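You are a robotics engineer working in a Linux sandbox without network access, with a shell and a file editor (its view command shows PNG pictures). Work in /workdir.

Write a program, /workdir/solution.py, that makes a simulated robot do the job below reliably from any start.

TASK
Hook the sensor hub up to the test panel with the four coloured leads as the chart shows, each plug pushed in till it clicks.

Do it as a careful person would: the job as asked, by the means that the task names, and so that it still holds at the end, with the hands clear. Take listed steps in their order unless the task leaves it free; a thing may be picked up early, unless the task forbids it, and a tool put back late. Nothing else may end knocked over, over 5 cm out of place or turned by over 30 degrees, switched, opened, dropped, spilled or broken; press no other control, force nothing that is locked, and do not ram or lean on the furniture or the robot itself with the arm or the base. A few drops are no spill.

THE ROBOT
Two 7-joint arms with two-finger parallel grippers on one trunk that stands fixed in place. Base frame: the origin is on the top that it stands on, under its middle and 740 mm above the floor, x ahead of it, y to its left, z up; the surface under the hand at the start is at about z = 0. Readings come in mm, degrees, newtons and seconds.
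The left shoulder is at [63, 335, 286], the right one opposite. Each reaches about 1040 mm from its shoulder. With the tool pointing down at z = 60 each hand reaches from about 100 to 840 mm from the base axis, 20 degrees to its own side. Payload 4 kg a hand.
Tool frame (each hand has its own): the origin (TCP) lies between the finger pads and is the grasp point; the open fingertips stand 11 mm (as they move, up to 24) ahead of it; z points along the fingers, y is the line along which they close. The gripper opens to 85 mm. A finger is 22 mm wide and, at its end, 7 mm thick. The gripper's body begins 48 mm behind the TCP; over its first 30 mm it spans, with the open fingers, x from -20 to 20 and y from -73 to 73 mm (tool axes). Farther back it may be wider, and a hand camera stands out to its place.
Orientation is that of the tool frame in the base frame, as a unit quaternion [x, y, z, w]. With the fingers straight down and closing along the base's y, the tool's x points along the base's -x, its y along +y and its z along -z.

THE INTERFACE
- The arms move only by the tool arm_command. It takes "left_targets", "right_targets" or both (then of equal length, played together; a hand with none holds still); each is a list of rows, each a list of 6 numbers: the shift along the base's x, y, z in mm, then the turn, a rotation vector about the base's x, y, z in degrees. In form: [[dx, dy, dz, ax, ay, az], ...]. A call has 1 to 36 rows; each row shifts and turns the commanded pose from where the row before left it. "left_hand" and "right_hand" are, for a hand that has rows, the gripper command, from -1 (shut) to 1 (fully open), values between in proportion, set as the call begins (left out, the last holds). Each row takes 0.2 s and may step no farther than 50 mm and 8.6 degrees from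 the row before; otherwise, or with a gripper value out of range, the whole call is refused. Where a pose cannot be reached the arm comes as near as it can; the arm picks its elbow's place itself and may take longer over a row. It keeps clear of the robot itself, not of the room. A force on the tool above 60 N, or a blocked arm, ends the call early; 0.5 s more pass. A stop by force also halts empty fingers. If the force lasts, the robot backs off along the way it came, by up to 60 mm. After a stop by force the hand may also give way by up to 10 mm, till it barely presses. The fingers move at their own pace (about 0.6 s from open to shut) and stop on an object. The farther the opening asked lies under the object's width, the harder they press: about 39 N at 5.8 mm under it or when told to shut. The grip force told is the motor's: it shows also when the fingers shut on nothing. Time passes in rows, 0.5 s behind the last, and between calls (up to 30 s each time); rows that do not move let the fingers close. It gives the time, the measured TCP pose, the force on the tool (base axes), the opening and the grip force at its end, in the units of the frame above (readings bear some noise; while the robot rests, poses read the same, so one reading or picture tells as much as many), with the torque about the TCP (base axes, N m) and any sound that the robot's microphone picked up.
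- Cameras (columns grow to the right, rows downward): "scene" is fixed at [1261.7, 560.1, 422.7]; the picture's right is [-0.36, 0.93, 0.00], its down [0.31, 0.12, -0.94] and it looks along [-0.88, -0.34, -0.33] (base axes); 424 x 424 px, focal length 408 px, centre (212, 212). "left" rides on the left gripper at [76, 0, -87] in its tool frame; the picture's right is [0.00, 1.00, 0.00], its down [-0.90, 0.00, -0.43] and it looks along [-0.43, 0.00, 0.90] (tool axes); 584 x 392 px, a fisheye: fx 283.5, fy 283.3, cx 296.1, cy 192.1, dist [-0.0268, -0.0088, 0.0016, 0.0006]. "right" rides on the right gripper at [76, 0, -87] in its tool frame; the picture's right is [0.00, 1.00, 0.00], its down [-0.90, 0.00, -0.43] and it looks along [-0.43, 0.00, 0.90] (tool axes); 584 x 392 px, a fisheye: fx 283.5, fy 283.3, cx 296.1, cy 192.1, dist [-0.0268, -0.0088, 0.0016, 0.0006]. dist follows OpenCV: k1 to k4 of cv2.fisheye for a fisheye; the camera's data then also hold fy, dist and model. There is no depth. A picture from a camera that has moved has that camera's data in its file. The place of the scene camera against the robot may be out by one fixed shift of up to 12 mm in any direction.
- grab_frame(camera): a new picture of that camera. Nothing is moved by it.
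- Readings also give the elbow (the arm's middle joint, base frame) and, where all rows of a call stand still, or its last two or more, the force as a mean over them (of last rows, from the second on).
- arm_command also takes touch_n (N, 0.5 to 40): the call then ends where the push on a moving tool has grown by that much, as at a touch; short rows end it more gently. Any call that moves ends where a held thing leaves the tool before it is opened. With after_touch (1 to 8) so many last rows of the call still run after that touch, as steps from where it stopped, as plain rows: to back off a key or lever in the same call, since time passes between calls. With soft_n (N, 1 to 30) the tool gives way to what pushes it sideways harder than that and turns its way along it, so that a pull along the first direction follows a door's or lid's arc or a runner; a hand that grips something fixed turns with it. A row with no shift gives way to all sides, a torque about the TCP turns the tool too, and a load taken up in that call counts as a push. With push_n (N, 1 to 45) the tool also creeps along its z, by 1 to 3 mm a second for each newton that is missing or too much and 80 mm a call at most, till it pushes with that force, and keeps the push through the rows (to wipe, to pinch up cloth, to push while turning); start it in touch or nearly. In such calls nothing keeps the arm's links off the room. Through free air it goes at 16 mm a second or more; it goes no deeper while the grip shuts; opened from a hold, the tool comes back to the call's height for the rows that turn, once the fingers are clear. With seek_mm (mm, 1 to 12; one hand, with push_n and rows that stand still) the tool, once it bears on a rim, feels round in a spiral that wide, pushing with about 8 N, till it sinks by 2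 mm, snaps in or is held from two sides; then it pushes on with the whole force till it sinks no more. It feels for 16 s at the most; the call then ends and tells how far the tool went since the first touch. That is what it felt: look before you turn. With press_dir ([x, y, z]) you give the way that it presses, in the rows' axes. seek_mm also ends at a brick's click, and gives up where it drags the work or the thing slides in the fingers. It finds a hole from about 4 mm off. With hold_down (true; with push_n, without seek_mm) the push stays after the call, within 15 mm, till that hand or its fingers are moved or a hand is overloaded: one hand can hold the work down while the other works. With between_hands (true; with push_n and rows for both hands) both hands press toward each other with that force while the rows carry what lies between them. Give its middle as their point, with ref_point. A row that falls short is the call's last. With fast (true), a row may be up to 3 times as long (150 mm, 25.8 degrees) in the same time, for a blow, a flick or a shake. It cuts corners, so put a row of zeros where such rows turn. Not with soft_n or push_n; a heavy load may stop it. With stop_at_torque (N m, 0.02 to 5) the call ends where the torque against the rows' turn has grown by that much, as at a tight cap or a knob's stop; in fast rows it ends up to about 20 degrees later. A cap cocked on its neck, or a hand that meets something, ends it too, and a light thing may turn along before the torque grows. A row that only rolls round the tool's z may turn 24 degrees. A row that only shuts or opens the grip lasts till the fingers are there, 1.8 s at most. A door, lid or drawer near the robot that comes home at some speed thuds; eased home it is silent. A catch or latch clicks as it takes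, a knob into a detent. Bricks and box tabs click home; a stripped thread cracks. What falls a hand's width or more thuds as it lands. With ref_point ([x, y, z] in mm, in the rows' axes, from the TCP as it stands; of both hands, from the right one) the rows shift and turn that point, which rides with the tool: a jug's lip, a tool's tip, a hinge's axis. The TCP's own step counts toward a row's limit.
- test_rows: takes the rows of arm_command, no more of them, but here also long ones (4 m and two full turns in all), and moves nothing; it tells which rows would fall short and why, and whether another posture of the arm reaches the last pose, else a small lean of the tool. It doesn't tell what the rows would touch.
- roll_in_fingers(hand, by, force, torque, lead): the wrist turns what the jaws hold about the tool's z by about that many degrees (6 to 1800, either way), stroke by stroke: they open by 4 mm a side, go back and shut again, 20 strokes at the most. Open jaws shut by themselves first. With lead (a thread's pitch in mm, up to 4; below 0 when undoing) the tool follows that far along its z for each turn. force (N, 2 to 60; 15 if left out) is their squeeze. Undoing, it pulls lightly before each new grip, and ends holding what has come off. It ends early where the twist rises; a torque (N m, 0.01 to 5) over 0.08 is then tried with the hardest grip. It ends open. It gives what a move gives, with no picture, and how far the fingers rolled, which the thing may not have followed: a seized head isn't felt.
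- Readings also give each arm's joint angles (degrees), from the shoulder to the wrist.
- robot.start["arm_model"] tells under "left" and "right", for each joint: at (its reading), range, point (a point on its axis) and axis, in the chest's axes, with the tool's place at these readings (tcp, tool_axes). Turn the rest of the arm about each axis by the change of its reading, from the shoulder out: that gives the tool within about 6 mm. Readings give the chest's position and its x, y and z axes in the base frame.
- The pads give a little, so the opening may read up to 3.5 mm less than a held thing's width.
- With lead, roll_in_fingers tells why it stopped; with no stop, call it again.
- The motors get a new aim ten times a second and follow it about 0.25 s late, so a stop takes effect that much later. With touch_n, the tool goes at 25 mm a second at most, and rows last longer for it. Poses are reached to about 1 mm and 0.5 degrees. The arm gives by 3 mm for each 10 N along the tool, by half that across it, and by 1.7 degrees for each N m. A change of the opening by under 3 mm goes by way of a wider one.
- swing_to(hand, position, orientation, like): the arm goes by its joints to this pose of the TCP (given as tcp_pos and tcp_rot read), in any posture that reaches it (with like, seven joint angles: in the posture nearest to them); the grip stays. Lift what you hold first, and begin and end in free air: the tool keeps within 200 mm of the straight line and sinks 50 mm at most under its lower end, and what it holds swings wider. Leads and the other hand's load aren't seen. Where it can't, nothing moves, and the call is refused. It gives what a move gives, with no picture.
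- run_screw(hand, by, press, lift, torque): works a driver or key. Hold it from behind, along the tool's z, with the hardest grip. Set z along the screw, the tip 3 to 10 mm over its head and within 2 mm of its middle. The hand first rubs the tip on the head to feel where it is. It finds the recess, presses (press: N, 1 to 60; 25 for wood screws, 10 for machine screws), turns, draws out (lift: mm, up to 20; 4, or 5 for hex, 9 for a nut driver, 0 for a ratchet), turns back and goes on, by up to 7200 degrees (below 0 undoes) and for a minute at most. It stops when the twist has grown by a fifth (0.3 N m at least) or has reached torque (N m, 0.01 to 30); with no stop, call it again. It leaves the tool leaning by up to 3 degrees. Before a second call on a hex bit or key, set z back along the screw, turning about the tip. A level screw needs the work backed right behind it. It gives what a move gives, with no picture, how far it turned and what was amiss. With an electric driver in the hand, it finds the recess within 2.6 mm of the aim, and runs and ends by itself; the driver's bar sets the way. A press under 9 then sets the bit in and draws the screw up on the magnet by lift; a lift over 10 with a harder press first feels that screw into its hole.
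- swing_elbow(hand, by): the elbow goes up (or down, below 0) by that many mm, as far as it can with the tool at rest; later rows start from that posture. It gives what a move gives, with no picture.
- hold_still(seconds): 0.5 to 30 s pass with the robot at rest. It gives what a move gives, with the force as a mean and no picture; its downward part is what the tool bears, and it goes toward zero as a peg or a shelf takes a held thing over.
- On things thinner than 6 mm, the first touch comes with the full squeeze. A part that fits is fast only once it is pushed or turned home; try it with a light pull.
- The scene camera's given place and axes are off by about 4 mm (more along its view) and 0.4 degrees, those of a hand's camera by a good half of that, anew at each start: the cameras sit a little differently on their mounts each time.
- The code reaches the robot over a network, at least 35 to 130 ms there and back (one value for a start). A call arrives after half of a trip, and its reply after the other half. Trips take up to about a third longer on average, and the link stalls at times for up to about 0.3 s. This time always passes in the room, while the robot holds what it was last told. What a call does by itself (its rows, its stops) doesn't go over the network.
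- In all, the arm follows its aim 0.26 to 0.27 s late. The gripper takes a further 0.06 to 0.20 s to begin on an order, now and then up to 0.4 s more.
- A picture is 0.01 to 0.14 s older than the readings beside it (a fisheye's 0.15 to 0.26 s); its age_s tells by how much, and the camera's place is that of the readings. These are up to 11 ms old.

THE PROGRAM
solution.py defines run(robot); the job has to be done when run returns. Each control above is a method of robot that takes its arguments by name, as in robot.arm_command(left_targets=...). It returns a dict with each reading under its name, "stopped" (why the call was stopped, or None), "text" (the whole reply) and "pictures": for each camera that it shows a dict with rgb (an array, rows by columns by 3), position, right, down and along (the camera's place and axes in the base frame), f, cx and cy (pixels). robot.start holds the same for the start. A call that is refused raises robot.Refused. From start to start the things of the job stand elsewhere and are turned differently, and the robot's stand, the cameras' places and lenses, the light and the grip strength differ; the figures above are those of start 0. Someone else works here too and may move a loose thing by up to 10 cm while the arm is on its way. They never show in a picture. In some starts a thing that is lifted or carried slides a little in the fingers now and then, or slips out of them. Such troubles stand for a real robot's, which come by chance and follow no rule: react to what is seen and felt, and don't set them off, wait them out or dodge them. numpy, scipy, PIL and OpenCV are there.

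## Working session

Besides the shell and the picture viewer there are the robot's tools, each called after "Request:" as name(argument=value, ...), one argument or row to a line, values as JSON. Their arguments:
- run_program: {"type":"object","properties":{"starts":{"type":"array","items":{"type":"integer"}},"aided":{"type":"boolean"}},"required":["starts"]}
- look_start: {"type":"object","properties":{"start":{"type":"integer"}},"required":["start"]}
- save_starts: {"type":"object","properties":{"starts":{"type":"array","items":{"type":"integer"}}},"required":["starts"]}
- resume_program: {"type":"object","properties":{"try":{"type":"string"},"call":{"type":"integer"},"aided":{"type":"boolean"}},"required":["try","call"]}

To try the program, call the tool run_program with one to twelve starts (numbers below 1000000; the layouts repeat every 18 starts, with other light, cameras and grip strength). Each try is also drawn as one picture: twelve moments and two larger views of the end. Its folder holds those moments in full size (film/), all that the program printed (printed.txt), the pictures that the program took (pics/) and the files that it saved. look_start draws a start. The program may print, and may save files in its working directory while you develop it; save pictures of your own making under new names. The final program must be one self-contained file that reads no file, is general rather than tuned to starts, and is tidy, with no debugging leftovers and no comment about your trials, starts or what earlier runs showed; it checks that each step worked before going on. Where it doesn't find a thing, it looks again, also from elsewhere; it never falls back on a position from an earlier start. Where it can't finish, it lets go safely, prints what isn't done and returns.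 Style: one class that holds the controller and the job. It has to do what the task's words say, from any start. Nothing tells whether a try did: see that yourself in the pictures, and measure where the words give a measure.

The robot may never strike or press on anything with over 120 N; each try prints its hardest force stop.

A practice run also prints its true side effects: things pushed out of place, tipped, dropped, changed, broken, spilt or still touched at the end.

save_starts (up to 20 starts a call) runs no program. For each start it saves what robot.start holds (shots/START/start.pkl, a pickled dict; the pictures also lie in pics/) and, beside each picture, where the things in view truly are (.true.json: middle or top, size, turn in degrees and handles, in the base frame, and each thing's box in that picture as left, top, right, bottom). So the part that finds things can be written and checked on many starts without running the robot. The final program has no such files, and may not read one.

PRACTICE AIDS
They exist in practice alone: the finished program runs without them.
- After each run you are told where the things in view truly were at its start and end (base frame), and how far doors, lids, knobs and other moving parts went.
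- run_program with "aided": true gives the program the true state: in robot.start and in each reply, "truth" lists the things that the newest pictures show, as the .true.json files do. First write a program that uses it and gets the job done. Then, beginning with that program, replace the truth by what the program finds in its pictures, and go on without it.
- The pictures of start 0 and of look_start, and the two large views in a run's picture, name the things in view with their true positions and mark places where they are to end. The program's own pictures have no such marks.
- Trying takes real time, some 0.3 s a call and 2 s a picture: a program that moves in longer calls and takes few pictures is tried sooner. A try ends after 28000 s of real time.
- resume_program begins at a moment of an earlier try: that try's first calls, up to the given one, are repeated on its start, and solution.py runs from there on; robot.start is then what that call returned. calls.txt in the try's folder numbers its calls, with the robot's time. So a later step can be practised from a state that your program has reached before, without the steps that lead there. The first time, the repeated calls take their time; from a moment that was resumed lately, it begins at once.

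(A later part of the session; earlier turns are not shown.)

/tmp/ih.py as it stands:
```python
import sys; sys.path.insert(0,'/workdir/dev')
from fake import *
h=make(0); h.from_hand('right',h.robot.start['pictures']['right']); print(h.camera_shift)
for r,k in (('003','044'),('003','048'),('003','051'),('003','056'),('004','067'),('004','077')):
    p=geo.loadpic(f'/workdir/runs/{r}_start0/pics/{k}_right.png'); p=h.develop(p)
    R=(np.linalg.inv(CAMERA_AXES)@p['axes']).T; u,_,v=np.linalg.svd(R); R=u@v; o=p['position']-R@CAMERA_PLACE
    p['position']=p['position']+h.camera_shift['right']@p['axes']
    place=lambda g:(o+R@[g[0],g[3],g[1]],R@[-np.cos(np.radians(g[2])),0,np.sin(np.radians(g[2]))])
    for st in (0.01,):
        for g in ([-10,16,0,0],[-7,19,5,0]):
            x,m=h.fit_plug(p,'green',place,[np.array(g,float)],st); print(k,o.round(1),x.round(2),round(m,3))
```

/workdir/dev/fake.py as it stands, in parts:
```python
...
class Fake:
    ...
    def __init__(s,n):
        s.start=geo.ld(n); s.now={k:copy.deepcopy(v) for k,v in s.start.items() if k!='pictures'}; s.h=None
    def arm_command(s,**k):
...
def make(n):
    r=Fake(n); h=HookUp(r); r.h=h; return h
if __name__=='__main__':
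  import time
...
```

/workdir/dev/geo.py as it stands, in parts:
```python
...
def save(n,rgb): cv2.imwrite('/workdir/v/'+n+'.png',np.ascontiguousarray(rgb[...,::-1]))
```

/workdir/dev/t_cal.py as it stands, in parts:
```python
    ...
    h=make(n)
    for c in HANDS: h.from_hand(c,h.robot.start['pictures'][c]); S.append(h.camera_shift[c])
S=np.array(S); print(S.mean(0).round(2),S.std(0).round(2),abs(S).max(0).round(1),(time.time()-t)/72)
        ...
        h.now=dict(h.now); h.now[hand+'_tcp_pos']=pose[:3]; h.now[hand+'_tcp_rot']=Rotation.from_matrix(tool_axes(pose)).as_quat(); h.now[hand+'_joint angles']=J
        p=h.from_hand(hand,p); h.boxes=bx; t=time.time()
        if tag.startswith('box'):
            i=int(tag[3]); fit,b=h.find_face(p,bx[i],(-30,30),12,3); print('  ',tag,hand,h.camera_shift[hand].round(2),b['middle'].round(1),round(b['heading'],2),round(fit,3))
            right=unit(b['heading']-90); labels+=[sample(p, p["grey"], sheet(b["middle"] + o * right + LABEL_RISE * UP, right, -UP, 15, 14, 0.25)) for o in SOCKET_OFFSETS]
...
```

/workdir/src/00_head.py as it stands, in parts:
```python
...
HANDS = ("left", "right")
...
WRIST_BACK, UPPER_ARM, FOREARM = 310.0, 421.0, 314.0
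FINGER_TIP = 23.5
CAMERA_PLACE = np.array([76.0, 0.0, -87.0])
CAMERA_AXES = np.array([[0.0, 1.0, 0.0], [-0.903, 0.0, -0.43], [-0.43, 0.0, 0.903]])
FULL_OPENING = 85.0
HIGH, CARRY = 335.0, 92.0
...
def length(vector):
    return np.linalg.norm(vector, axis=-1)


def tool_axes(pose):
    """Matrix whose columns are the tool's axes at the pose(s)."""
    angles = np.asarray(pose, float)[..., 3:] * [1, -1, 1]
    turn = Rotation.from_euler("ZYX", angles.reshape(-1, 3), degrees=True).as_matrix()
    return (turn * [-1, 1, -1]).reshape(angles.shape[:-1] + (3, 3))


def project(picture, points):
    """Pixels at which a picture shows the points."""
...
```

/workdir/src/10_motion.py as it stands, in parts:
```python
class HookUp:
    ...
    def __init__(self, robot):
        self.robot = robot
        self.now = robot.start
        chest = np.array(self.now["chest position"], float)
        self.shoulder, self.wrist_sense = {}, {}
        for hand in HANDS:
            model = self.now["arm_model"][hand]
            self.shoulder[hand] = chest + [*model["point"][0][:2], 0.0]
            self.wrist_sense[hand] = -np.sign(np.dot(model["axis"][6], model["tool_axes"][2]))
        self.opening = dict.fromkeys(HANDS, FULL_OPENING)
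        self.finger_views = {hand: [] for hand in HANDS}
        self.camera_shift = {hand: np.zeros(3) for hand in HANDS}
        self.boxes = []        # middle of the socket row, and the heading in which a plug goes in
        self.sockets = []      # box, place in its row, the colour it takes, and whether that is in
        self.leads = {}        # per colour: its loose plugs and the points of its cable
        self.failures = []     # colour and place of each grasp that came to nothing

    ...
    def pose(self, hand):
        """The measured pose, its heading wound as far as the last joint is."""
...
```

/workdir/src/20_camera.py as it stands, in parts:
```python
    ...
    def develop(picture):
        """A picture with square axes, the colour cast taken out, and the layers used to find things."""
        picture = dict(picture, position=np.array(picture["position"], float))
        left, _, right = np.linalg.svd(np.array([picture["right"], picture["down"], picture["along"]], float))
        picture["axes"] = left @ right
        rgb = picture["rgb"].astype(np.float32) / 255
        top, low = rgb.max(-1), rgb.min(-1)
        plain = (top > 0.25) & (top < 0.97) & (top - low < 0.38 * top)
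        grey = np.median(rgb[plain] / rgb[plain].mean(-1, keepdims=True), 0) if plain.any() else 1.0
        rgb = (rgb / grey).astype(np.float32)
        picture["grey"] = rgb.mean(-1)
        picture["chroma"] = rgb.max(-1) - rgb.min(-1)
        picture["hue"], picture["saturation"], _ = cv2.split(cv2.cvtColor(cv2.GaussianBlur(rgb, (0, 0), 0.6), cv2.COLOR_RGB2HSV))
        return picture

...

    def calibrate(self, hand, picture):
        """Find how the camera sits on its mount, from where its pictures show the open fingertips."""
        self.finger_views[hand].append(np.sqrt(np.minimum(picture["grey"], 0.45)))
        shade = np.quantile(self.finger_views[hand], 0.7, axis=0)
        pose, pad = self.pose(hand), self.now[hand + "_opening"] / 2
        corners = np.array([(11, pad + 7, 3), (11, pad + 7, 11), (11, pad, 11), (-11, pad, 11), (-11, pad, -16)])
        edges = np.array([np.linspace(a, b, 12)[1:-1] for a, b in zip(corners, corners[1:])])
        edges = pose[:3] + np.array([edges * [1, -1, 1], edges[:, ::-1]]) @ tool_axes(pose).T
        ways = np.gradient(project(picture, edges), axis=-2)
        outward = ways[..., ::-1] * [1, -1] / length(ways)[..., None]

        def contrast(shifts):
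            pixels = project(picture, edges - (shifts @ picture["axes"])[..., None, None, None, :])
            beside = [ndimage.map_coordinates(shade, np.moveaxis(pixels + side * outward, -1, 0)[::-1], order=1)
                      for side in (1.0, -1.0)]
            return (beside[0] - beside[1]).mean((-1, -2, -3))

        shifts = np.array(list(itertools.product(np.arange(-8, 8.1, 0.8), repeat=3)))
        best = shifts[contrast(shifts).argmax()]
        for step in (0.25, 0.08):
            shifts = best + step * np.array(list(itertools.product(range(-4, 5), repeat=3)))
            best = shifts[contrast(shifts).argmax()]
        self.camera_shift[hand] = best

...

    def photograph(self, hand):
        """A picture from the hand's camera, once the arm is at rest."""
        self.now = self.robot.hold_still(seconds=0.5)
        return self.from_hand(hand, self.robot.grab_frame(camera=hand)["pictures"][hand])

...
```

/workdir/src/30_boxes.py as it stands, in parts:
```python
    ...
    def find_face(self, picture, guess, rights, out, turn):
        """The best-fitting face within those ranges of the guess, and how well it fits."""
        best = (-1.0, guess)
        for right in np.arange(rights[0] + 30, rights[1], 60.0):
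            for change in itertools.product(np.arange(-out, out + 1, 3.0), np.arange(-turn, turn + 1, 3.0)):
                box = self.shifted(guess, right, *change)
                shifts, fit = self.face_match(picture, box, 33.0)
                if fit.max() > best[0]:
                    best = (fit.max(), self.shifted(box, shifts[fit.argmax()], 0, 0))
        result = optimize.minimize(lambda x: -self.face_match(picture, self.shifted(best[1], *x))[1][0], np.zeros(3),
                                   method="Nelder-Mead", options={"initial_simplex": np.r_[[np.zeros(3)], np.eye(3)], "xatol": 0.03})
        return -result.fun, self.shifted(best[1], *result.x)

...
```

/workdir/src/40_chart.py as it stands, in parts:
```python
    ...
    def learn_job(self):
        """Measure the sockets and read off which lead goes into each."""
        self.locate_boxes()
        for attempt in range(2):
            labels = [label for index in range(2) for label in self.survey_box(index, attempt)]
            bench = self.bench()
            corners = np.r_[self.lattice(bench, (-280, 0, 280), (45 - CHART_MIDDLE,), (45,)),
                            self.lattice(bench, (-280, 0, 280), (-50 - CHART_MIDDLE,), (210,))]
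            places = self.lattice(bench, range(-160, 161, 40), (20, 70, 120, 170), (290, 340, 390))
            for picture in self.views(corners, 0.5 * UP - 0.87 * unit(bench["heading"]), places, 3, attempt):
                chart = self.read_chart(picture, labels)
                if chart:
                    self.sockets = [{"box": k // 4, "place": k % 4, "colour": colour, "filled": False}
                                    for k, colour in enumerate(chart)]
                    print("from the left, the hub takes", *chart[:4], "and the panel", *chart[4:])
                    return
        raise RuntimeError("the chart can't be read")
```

View /workdir/v/z.png

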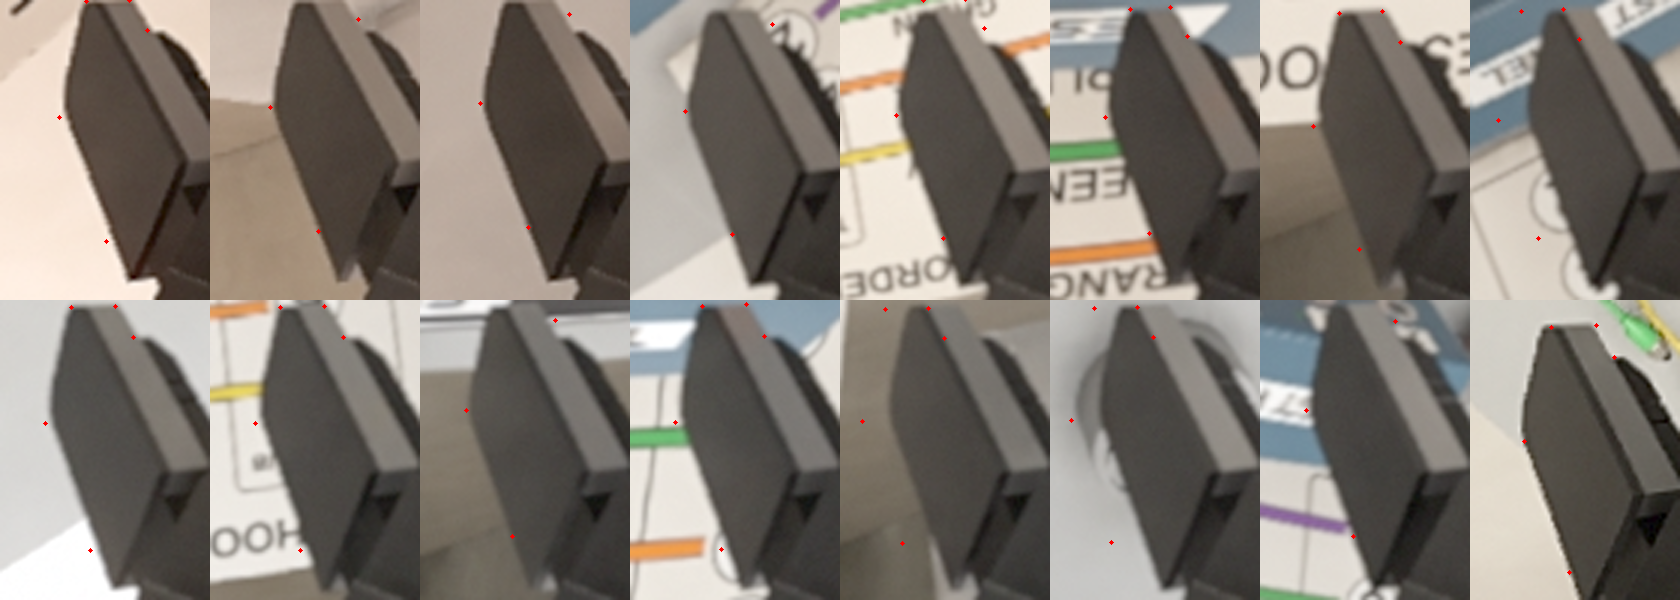

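```bash
cd /workdir/dev; cat > /tmp/fm.py <<'E'
import sys; sys.path.insert(0,'/workdir/dev')
from fake import *
D=[]
for n in range(36):
    h=make(n)
    for c in HANDS:
        p=h.develop(h.robot.start['pictures'][c]); pose=h.pose(c)
        p['position']=CAMERA_PLACE.copy(); p['axes']=CAMERA_AXES/length(CAMERA_AXES)[:,None]
        D.append((p,np.log(p['grey']+0.03),h.now[c+'_opening']/2))
def edges(m,pad):
    tip,L,xn,xf,dp,tilt,t=m
    a=lambda x,y,z:(x,pad+dp+y+tilt*(tip-z)/37,z)
    segs=[(a(xn,0,tip),a(xf,0,tip)),(a(xf,0,tip),a(xf,0,tip-L)),(a(xn,0,tip-L),a(xn,0,tip)),(a(xn,0,tip-L),a(xn,t,tip-L))]
    e=np.array([np.linspace(u,v,12)[1:-1] for u,v in segs])
    return np.array([e*[1,-1,1],e[:,::-1]])
def score(d,e,shifts,per=False):
    p,shade,_=d
    ways=np.gradient(project(p,e),axis=-2); outward=ways[...,::-1]*[1,-1]/length(ways)[...,None]
    px=project(p,e-(shifts@p['axes'])[...,None,None,None,:])
    b=[ndimage.map_coordinates(shade,np.moveaxis(px+s*outward,-1,0)[::-1],order=1) for s in (0.8,-0.8)]
    v=np.tanh((b[0]-b[1])/0.6)
    return v.mean((-1,-3)) if per else v.mean((-1,-2,-3))
G=np.array(list(itertools.product(np.arange(-6,6.1,0.8),np.arange(-6,6.1,0.8),np.arange(-9,9.1,1.2))))
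F=np.array(list(itertools.product(range(-3,4),repeat=3)))
def fit(d,m,best=None):
    e=edges(m,d[2])
    if best is None: best=G[score(d,e,G).argmax()]
    for st in (0.3,0.08):
        s=best+st*F; v=score(d,e,s); best=s[v.argmax()]
    return best,v.max()
if __name__=='__main__':
  m=np.array([11,37.5,11,-11,0,0,7.])
  S=[None]*72
  for it in range(5):
    R=[fit(d,m,None if it in(0,2,4) else s) for d,s in zip(D,S)]; S=np.array([r[0] for r in R]); v=np.array([r[1] for r in R])
    print(it,m.round(2),S.mean(0).round(2),S.std(0).round(2),v.mean().round(3),v.min().round(3),np.mean([score(d,edges(m,d[2]),s,True) for d,s in zip(D,S)],0).round(2))
    S=S-S.mean(0)
    f=lambda x:-np.mean([score(d,edges(np.r_[x,7],d[2]),s) for d,s in zip(D[::2],S[::2])])
    m[:6]=optimize.minimize(f,m[:6],method='Nelder-Mead',options={'initial_simplex':m[:6]+np.r_[[np.zeros(6)],np.eye(6)],'xatol':0.02,'maxfev':400}).x
E
time python3 /tmp/fm.py
```

```text
0 [ 11.   37.5  11.  -11.    0.    0.    7. ] [0.2  1.95 1.3 ] [1.38 1.46 2.84] 0.54 0.44 [0.74 0.75 0.61 0.05]
1 [ 1.096e+01  3.743e+01  9.210e+00 -9.870e+00  2.100e-01  1.000e-02
  7.000e+00] [ 0.22  0.04 -0.01] [1.42 1.42 2.85] 0.466 0.343 [ 0.87  0.91 -0.01  0.08]
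2 [10.92 37.42  9.34 -9.96  0.22  0.04  7.  ] [ 0.22  0.16 -0.06] [1.42 1.36 2.84] 0.471 0.387 [ 0.88  0.91 -0.    0.09]
3 [ 1.108e+01  3.739e+01  9.470e+00 -1.011e+01  3.000e-01  3.000e-02
  7.000e+00] [0.21 0.1  0.  ] [1.42 1.4  2.84] 0.473 0.388 [ 0.88  0.91 -0.    0.1 ]
4 [ 11.02  37.36   9.67 -10.06   0.27   0.05   7.  ] [ 0.22  0.03 -0.03] [1.43 1.44 2.87] 0.475 0.387 [ 0.89  0.92 -0.01  0.1 ]
real	0m18.222s
user	0m17.515s
sys	0m0.901s
```

```bash
cd /workdir/dev; cat > /tmp/fz.py <<'E'
import sys; sys.path.insert(0,'/workdir/dev')
from fake import *
h=make(20); p=h.develop(h.robot.start['pictures']['left']); print({k:p[k] for k in ('f','fy','cx','cy','dist')},h.now['left_opening'])
p['position']=CAMERA_PLACE.copy(); p['axes']=CAMERA_AXES/length(CAMERA_AXES)[:,None]
ims=[]
for x0,sg in ((140,-1),(375,1)):
    im=cv2.resize(np.ascontiguousarray((255*(p['rgb'][220:335,x0:x0+85]/255)**0.6).astype(np.uint8)),None,fx=8,fy=8,interpolation=cv2.INTER_CUBIC)
    pad=42.6
    for c in [(11,pad,11),(11,pad+7,11),(-11,pad,11),(-11,pad,-26.5),(11,pad,-26.5),(11,pad+7,-26.5)]:
        a=project(p,np.array(c)*[1,sg,1]); print(c,a.round(1)); cv2.circle(im,tuple(((a-[x0,220]+0.5)*8).astype(int)),3,(255,0,0),-1)
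    ims.append(im)
geo.save('z',np.hstack(ims))
E
python3 /tmp/fz.py
```

```text
{'f': 283.5, 'fy': 283.3, 'cx': 296.1, 'cy': 192.1, 'dist': array([-0.0268, -0.0088,  0.0016,  0.0006])} 85.2
(11, 42.6, 11) [197.6 230.3]
(11, 49.6, 11) [183.2 229.8]
(-11, 42.6, 11) [206.3 268.8]
(-11, 42.6, -26.5) [184.3 329.9]
(11, 42.6, -26.5) [167.7 290.5]
(11, 49.6, -26.5) [150.2 288.2]
(11, 42.6, 11) [394.6 230.3]
(11, 49.6, 11) [409.  229.8]
(-11, 42.6, 11) [385.9 268.8]
(-11, 42.6, -26.5) [407.9 329.9]
(11, 42.6, -26.5) [424.5 290.5]
(11, 49.6, -26.5) [442.  288.2]
```

View /workdir/v/z.png

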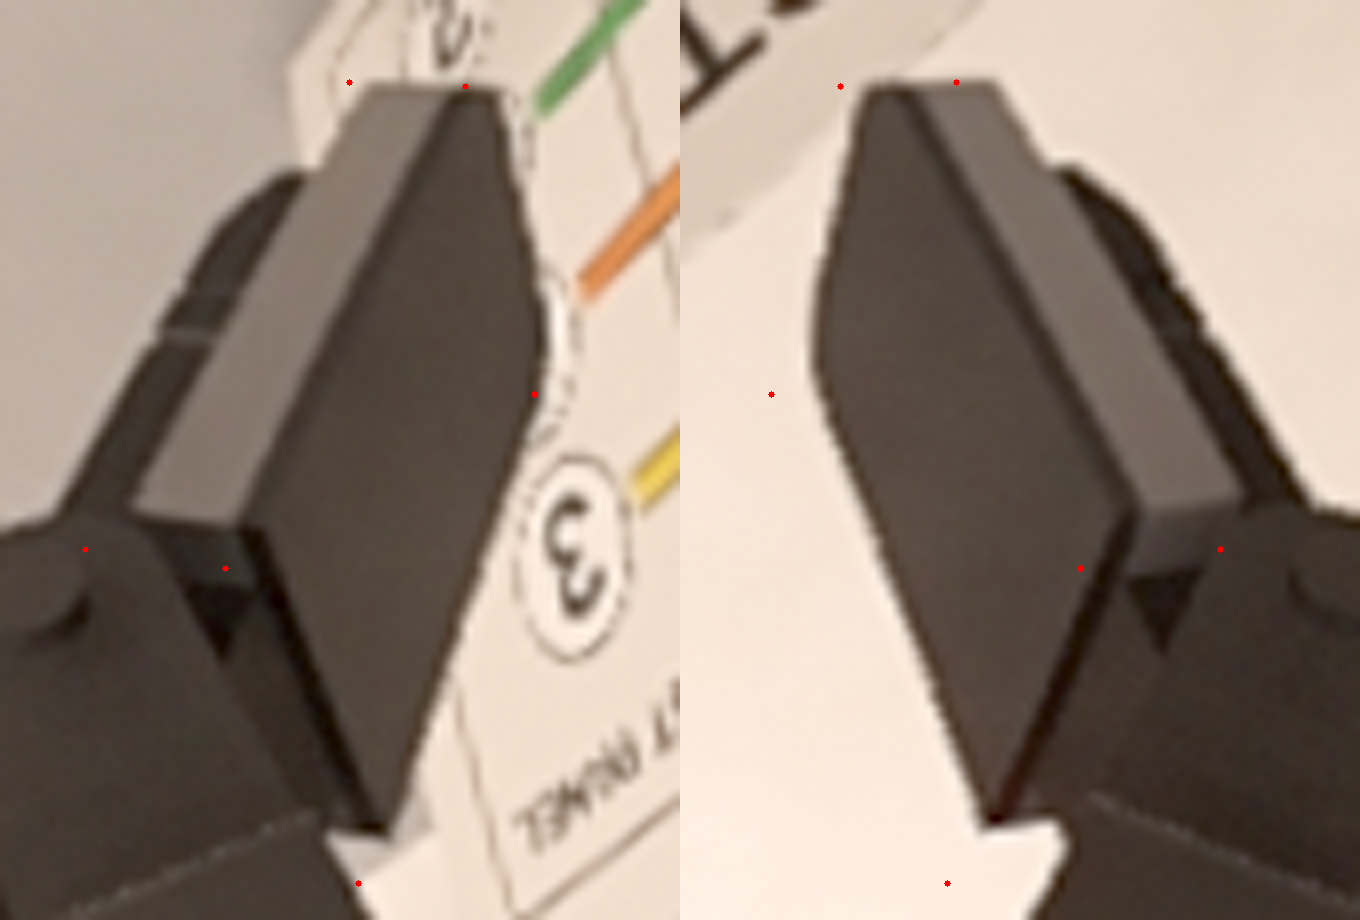

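```bash
cd /workdir/dev; cat > /tmp/fm2.py <<'E'
import sys; sys.path.insert(0,'/tmp')
import fm
from fm import *
def edges(m,pad):
    tip,L,y0,y1,dp,tipf,xf,dq=m
    a=lambda x,y,z:(x,pad+y,z)
    segs=[(a(11,y0,tip-L),a(11,y0,tip)),(a(11,y1,tip-L),a(11,y0,tip-L)),(a(11,y1,tip-12),a(11,y1,tip-L)),(a(11,dp,tipf),a(-8,dp,tipf)),(a(xf,dq,tip-3),a(xf,dq,tip-L))]
    segs=[(v,u) for u,v in segs[:3]]+segs[3:]
    e=np.array([np.linspace(u,v,12)[1:-1] for u,v in segs])
    return np.array([e*[1,-1,1],e[:,::-1]])
fm.edges=edges
if __name__=='__main__':
  m=np.array([11,35,1.8,7,0,11,-10.5,0.])
  print(score(D[40],edges(m,D[40][2]),np.array([-1.5,0.2,0.2]),True))
  S=[None]*72
  for it in range(5):
    R=[fit(d,m,None if it in(0,2,4) else s) for d,s in zip(D,S)]; S=np.array([r[0] for r in R]); v=np.array([r[1] for r in R])
    print(it,m.round(2).tolist(),S.mean(0).round(2),S.std(0).round(2),v.mean().round(3),v.min().round(3),np.mean([score(d,edges(m,d[2]),s,True) for d,s in zip(D,S)],0).round(2))
    S=S-S.mean(0)
    f=lambda x:-np.mean([score(d,edges(x,d[2]),s) for d,s in zip(D[::2],S[::2])])
    m=optimize.minimize(f,m,method='Nelder-Mead',options={'initial_simplex':m+np.r_[[np.zeros(8)],0.5*np.eye(8)],'xatol':0.02,'maxfev':600}).x
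E
time python3 /tmp/fm2.py
```

```text
[-0.39353853 -0.73067325 -0.41406125  0.88182294  0.50812185]
0 [11.0, 35.0, 1.8, 7.0, 0.0, 11.0, -10.5, 0.0] [0.08 1.34 1.74] [1.37 1.82 3.09] 0.351 0.285 [-0.02  0.1   0.34  0.7   0.64]
1 [12.46, 38.59, 7.35, 1.93, -0.33, 9.31, -9.51, 0.05] [ 0.12 -0.16 -0.19] [1.42 1.9  3.13] 0.687 0.068 [0.44 0.68 0.7  0.77 0.84]
2 [11.79, 38.0, 7.22, 1.71, -0.33, 9.51, -9.76, 0.02] [ 0.18  0.31 -0.02] [1.41 1.39 2.82] 0.774 0.665 [0.49 0.8  0.78 0.88 0.92]
3 [12.43, 38.25, 7.39, 1.9, -0.57, 9.15, -9.99, 0.21] [0.19 0.02 0.04] [1.41 1.4  2.83] 0.774 0.663 [0.48 0.8  0.78 0.88 0.92]
4 [12.46, 38.27, 7.4, 1.9, -0.41, 9.5, -10.02, 0.24] [0.18 0.01 0.02] [1.41 1.4  2.83] 0.775 0.664 [0.48 0.8  0.78 0.88 0.92]
real	0m27.062s
user	0m25.936s
sys	0m1.269s
```

```bash
cd /workdir/dev; cat > /tmp/fm3.py <<'E'
import sys; sys.path.insert(0,'/tmp')
import fm
from fm import *
def edges(m,pad):
    T,r,y1,y2,w,dp=m
    c=np.array([(w,y2,0),(w,y2,r),(w,y1,r),(w,y1,T),(w,dp,T),(-w,dp,T),(-w,dp,r)])+[0,pad,0]
    e=np.array([np.linspace(u,v,12)[1:-1] for u,v in zip(c,c[1:])])
    return np.array([e*[1,-1,1],e[:,::-1]])
fm.edges=edges
m=np.array([10,-24.7,1.8,7.3,10,0.])
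S=[None]*72
for it in range(4):
    R=[fit(d,m,None if it in(0,3) else s) for d,s in zip(D,S)]; S=np.array([r[0] for r in R]); v=np.array([r[1] for r in R])
    print(it,m.round(2).tolist(),S.mean(0).round(2),S.std(0).round(2),v.mean().round(3),v.min().round(3),np.mean([score(d,edges(m,d[2]),s,True) for d,s in zip(D,S)],0).round(2))
    S=S-S.mean(0)
    f=lambda x:-np.mean([score(d,edges(x,d[2]),s) for d,s in zip(D[::2],S[::2])])
    m=optimize.minimize(f,m,method='Nelder-Mead',options={'initial_simplex':m+np.r_[[np.zeros(6)],0.3*np.eye(6)],'xatol':0.02,'maxfev':600}).x
E
time python3 /tmp/fm3.py
```

```text
0 [10.0, -24.7, 1.8, 7.3, 10.0, 0.0] [0.19 0.37 1.07] [1.41 1.4  2.84] 0.783 0.706 [0.83 0.79 0.71 0.83 0.64 0.91]
1 [10.4, -24.45, 2.91, 8.43, 9.55, 0.03] [ 0.2  0.  -0. ] [1.44 1.43 2.89] 0.855 0.724 [0.87 0.8  0.78 0.88 0.88 0.92]
2 [10.42, -24.45, 2.9, 8.44, 9.56, 0.03] [ 0.19 -0.01  0.01] [1.44 1.43 2.88] 0.855 0.724 [0.87 0.8  0.78 0.88 0.88 0.92]
3 [10.42, -24.44, 2.91, 8.44, 9.55, 0.03] [ 0.19 -0.01  0.01] [1.44 1.42 2.89] 0.855 0.724 [0.87 0.8  0.78 0.88 0.88 0.92]
real	0m19.325s
user	0m17.992s
sys	0m1.120s
```

```bash
cd /workdir; python3 - <<'E'
p='src/20_camera.py'; s=open(p).read()
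a=s.index('    def calibrate'); b=s.index('    def photograph')
s=s[:a]+'''    def camera_shift(self, hand, picture):
        """How far the camera sits off its given place, from where the picture shows the open fingers' edges."""
        shade, pose = np.log(picture["grey"] + 0.03), self.pose(hand)
        corners = FINGER_OUTLINE + [0, self.now[hand + "_opening"] / 2, 0]
        edges = np.array([np.linspace(a, b, 12)[1:-1] for a, b in zip(corners, corners[1:])])
        edges = pose[:3] + np.array([edges * [1, -1, 1], edges[:, ::-1]]) @ tool_axes(pose).T
        ways = np.gradient(project(picture, edges), axis=-2)
        brighter = ways[..., ::-1] * [1, -1] / length(ways)[..., None]

        def contrast(shifts):
            pixels = project(picture, edges - (shifts @ picture["axes"])[..., None, None, None, :])
            beside = [ndimage.map_coordinates(shade, np.moveaxis(pixels + side * brighter, -1, 0)[::-1], order=1)
                      for side in (0.8, -0.8)]
            return np.tanh((beside[0] - beside[1]) / 0.6).mean((-1, -2, -3))

        best = np.zeros(3)
        for step, count in (((0.8, 0.8, 1.4), 8), (0.3, 3), (0.08, 3)):
            shifts = best + np.array(list(itertools.product(range(-count, count + 1), repeat=3))) * step
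            best = shifts[contrast(shifts).argmax()]
        return best

    def from_hand(self, hand, picture):
        """A hand camera's picture, with the camera's true place."""
        picture, shifts = self.develop(picture), self.camera_shifts[hand]
        if self.now[hand + "_opening"] > FULL_OPENING - 1 and len(shifts) < 7:
            shifts.append(self.camera_shift(hand, picture))
        if shifts:
            picture["position"] += np.median(shifts, 0) @ picture["axes"]
        return picture

'''+s[b:]
open(p,'w').write(s)
p='src/10_motion.py'; s=open(p).read()
s=s.replace('''        self.finger_views = {hand: [] for hand in HANDS}
        self.camera_shift = {hand: np.zeros(3) for hand in HANDS}
''','''        self.camera_shifts = {hand: [] for hand in HANDS}
''')
open(p,'w').write(s)
p='src/00_head.py'; s=open(p).read()
s=s.replace('''FINGER_TIP = 23.5
''','''FINGER_TIP = 23.5
FINGER_OUTLINE = np.array([(9.5, 8.4, 0), (9.5, 8.4, -24.5), (9.5, 2.9, -24.5), (9.5, 2.9, 10.4), (9.5, 0, 10.4),
                           (-9.5, 0, 10.4), (-9.5, 0, -24.5)])
''')
open(p,'w').write(s)
p='dev/t_cal.py'; s=open(p).read()
s=s.replace('h.camera_shift[c]','h.camera_shifts[c][-1]').replace('h.camera_shift[hand]','h.camera_shifts[hand][-1]').replace('range(36)','range(2)')
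s=s.replace("        p=h.from_hand(hand,p);","        p['position']=pose[:3]+tool_axes(pose)@CAMERA_PLACE; p=h.from_hand(hand,p); print(hand,h.camera_shifts[hand][-1].round(2),end='');")
open(p,'w').write(s)
E
dev/build.sh /tmp/empty.py; cd dev; python3 t_cal.py; sed -i "s/print(h.camera_shift)/print(h.camera_shifts)/; s/h.camera_shift\['right'\]/h.camera_shifts['right'][0]/" /tmp/ih.py; python3 /tmp/ih.py
```

```text
730 solution.py
[-0.49  1.36 -0.86] [1.9  0.99 1.91] [3.4 2.5 3.3] 0.0088742110464308
13 left [ 0.72  0.5  -0.68]
13 right [ 0.14 -0.42 -4.64]
right [ 0.3  -0.22 -4.58]left [ 0.5   0.72 -0.38]   box0 left [ 0.5   0.72 -0.38] [490.3 323.4  52. ] -45.18 0.902
right [ 0.08 -0.22 -4.66]   box1 right [ 0.08 -0.22 -4.66] [313.  145.4  52. ] -44.31 0.912
right [ 0.3  -0.3  -4.58]   ['yellow', 'orange', 'green', 'purple', 'orange', 'purple', 'yellow', 'green'] 0.7
left [ 0.58  0.72 -0.38]     y along -0.3 side 1.9 m 0.92 r 362;     o along 0.6 side -0.7 m 0.90 r 548;     o along -0.3 side 1.5 m 0.91 r 409;     g along 0.7 side -1.0 m 0.91 r 496;     g along -0.2 side 1.3 m 0.91 r 403;     p along -0.5 side 1.6 m 0.92 r 358;0.4
right [ 0.3  -0.38 -4.66]     y along 0.7 side -1.0 m 0.90 r 406;     o along -1.2 side 2.0 m 0.86 r 625;     o along 1.2 side -0.5 m 0.91 r 379;     g along 0.9 side -0.9 m 0.90 r 356;     p along -1.4 side 1.5 m 0.89 r 525;     p along 1.2 side -0.3 m 0.90 r 393;0.3
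20 left [-1.52  1.3  -0.88]
20 right [-1.18 -0.8  -2.42]
right [-1.3  -0.38 -2.5 ]left [-1.82  1.46 -0.88]   box0 left [-1.82  1.46 -0.88] [ 314.  -146.6   52. ] 45.17 0.889
right [-1.38 -0.22 -2.58]   box1 right [-1.38 -0.22 -2.58] [ 489.9 -323.7   52. ] 45.06 0.906
right [-1.22 -0.22 -2.5 ]   ['yellow', 'orange', 'green', 'purple', 'orange', 'purple', 'yellow', 'green'] 0.7
left [-1.76  1.52 -0.8 ]     y along -1.3 side 1.9 m 0.91 r 363;     o along 3.1 side -2.5 m 0.89 r 562;     o along -1.6 side 2.2 m 0.91 r 408;     g along -1.2 side 1.9 m 0.91 r 392;     p along -1.7 side 1.8 m 0.90 r 364;0.3
right [-1.3  -0.22 -2.5 ]     y along -0.9 side -2.9 m 0.91 r 379;     o along 0.8 side 1.9 m 0.85 r 620;     o along 0.3 side -3.3 m 0.89 r 381;     g along 0.5 side -2.5 m 0.89 r 357;     p along 0.2 side 1.1 m 0.89 r 512;     p along 0.1 side -3.2 m 0.89 r 415;0.3
26 left [1.22 0.58 0.3 ]
26 right [ 0.58 -2.4   0.3 ]
left [1.3  0.8  0.38]left [1.22 0.72 0.38]   box0 left [1.22 0.72 0.38] [288.2 171.8  52. ] 135.17 0.919
left [1.1  0.8  0.38]   box1 left [1.1  0.8  0.38] [464.9 348.7  52. ] 135.17 0.916
left [1.3  0.94 0.14]   ['yellow', 'orange', 'green', 'purple', 'orange', 'purple', 'yellow', 'green'] 0.9
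left [1.22 0.8  0.38]     y along -0.5 side 1.8 m 0.89 r 362;     y along -83.0 side -16.7 m 0.74 r 554;     o along 0.4 side -1.0 m 0.87 r 565;     o along -1.0 side 1.8 m 0.89 r 405;     g along 11.3 side -7.7 m 0.75 r 394;     p along -3.7 side -0.0 m 0.82 r 664;     p along -0.5 side 1.9 m 0.90 r 354;0.3
left [1.02 1.02 0.3 ]     y along -0.1 side 3.5 m 0.86 r 627;     y along 1.1 side -2.6 m 0.90 r 362;     o along -0.2 side 4.0 m 0.86 r 706;     o along 0.9 side -2.7 m 0.89 r 371;     g along 0.2 side 4.4 m 0.87 r 698;     g along 1.1 side -2.2 m 0.89 r 364;     p along 0.4 side -2.1 m 0.90 r 373;     p along 0.3 side 3.7 m 0.89 r 568;0.4
{'left': [], 'right': [array([-0.72, -0.22,  0.22])]}
044 [321.9 -63.5  24.8] [-9.770e+00  1.868e+01  6.420e+00 -1.000e-02] 0.926
044 [321.9 -63.5  24.8] [-9.770e+00  1.868e+01  6.420e+00 -1.000e-02] 0.926
048 [323.  -63.3  71.7] [-1.010e+01  1.913e+01  6.320e+00 -1.000e-02] 0.928
048 [323.  -63.3  71.7] [-10.31  19.37   6.05   0.02] 0.928
051 [304.4 193.5  66.3] [-10.77  19.77   4.95  -0.16] 0.925
051 [304.4 193.5  66.3] [-10.77  19.78   4.94  -0.16] 0.925
056 [270.1 226.   66.9] [-10.55  19.85   5.94  -0.15] 0.931
056 [270.1 226.   66.9] [-10.55  19.85   5.94  -0.15] 0.931
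067 [250.3 243.9  69.2] [-10.81  19.87   5.11  -0.14] 0.932
067 [250.3 243.9  69.2] [-10.81  19.87   5.12  -0.14] 0.932
077 [250.  243.8  69.2] [-11.01  19.76   3.64  -0.13] 0.932
077 [250.  243.8  69.2] [-11.01  19.76   3.6   -0.13] 0.932
```

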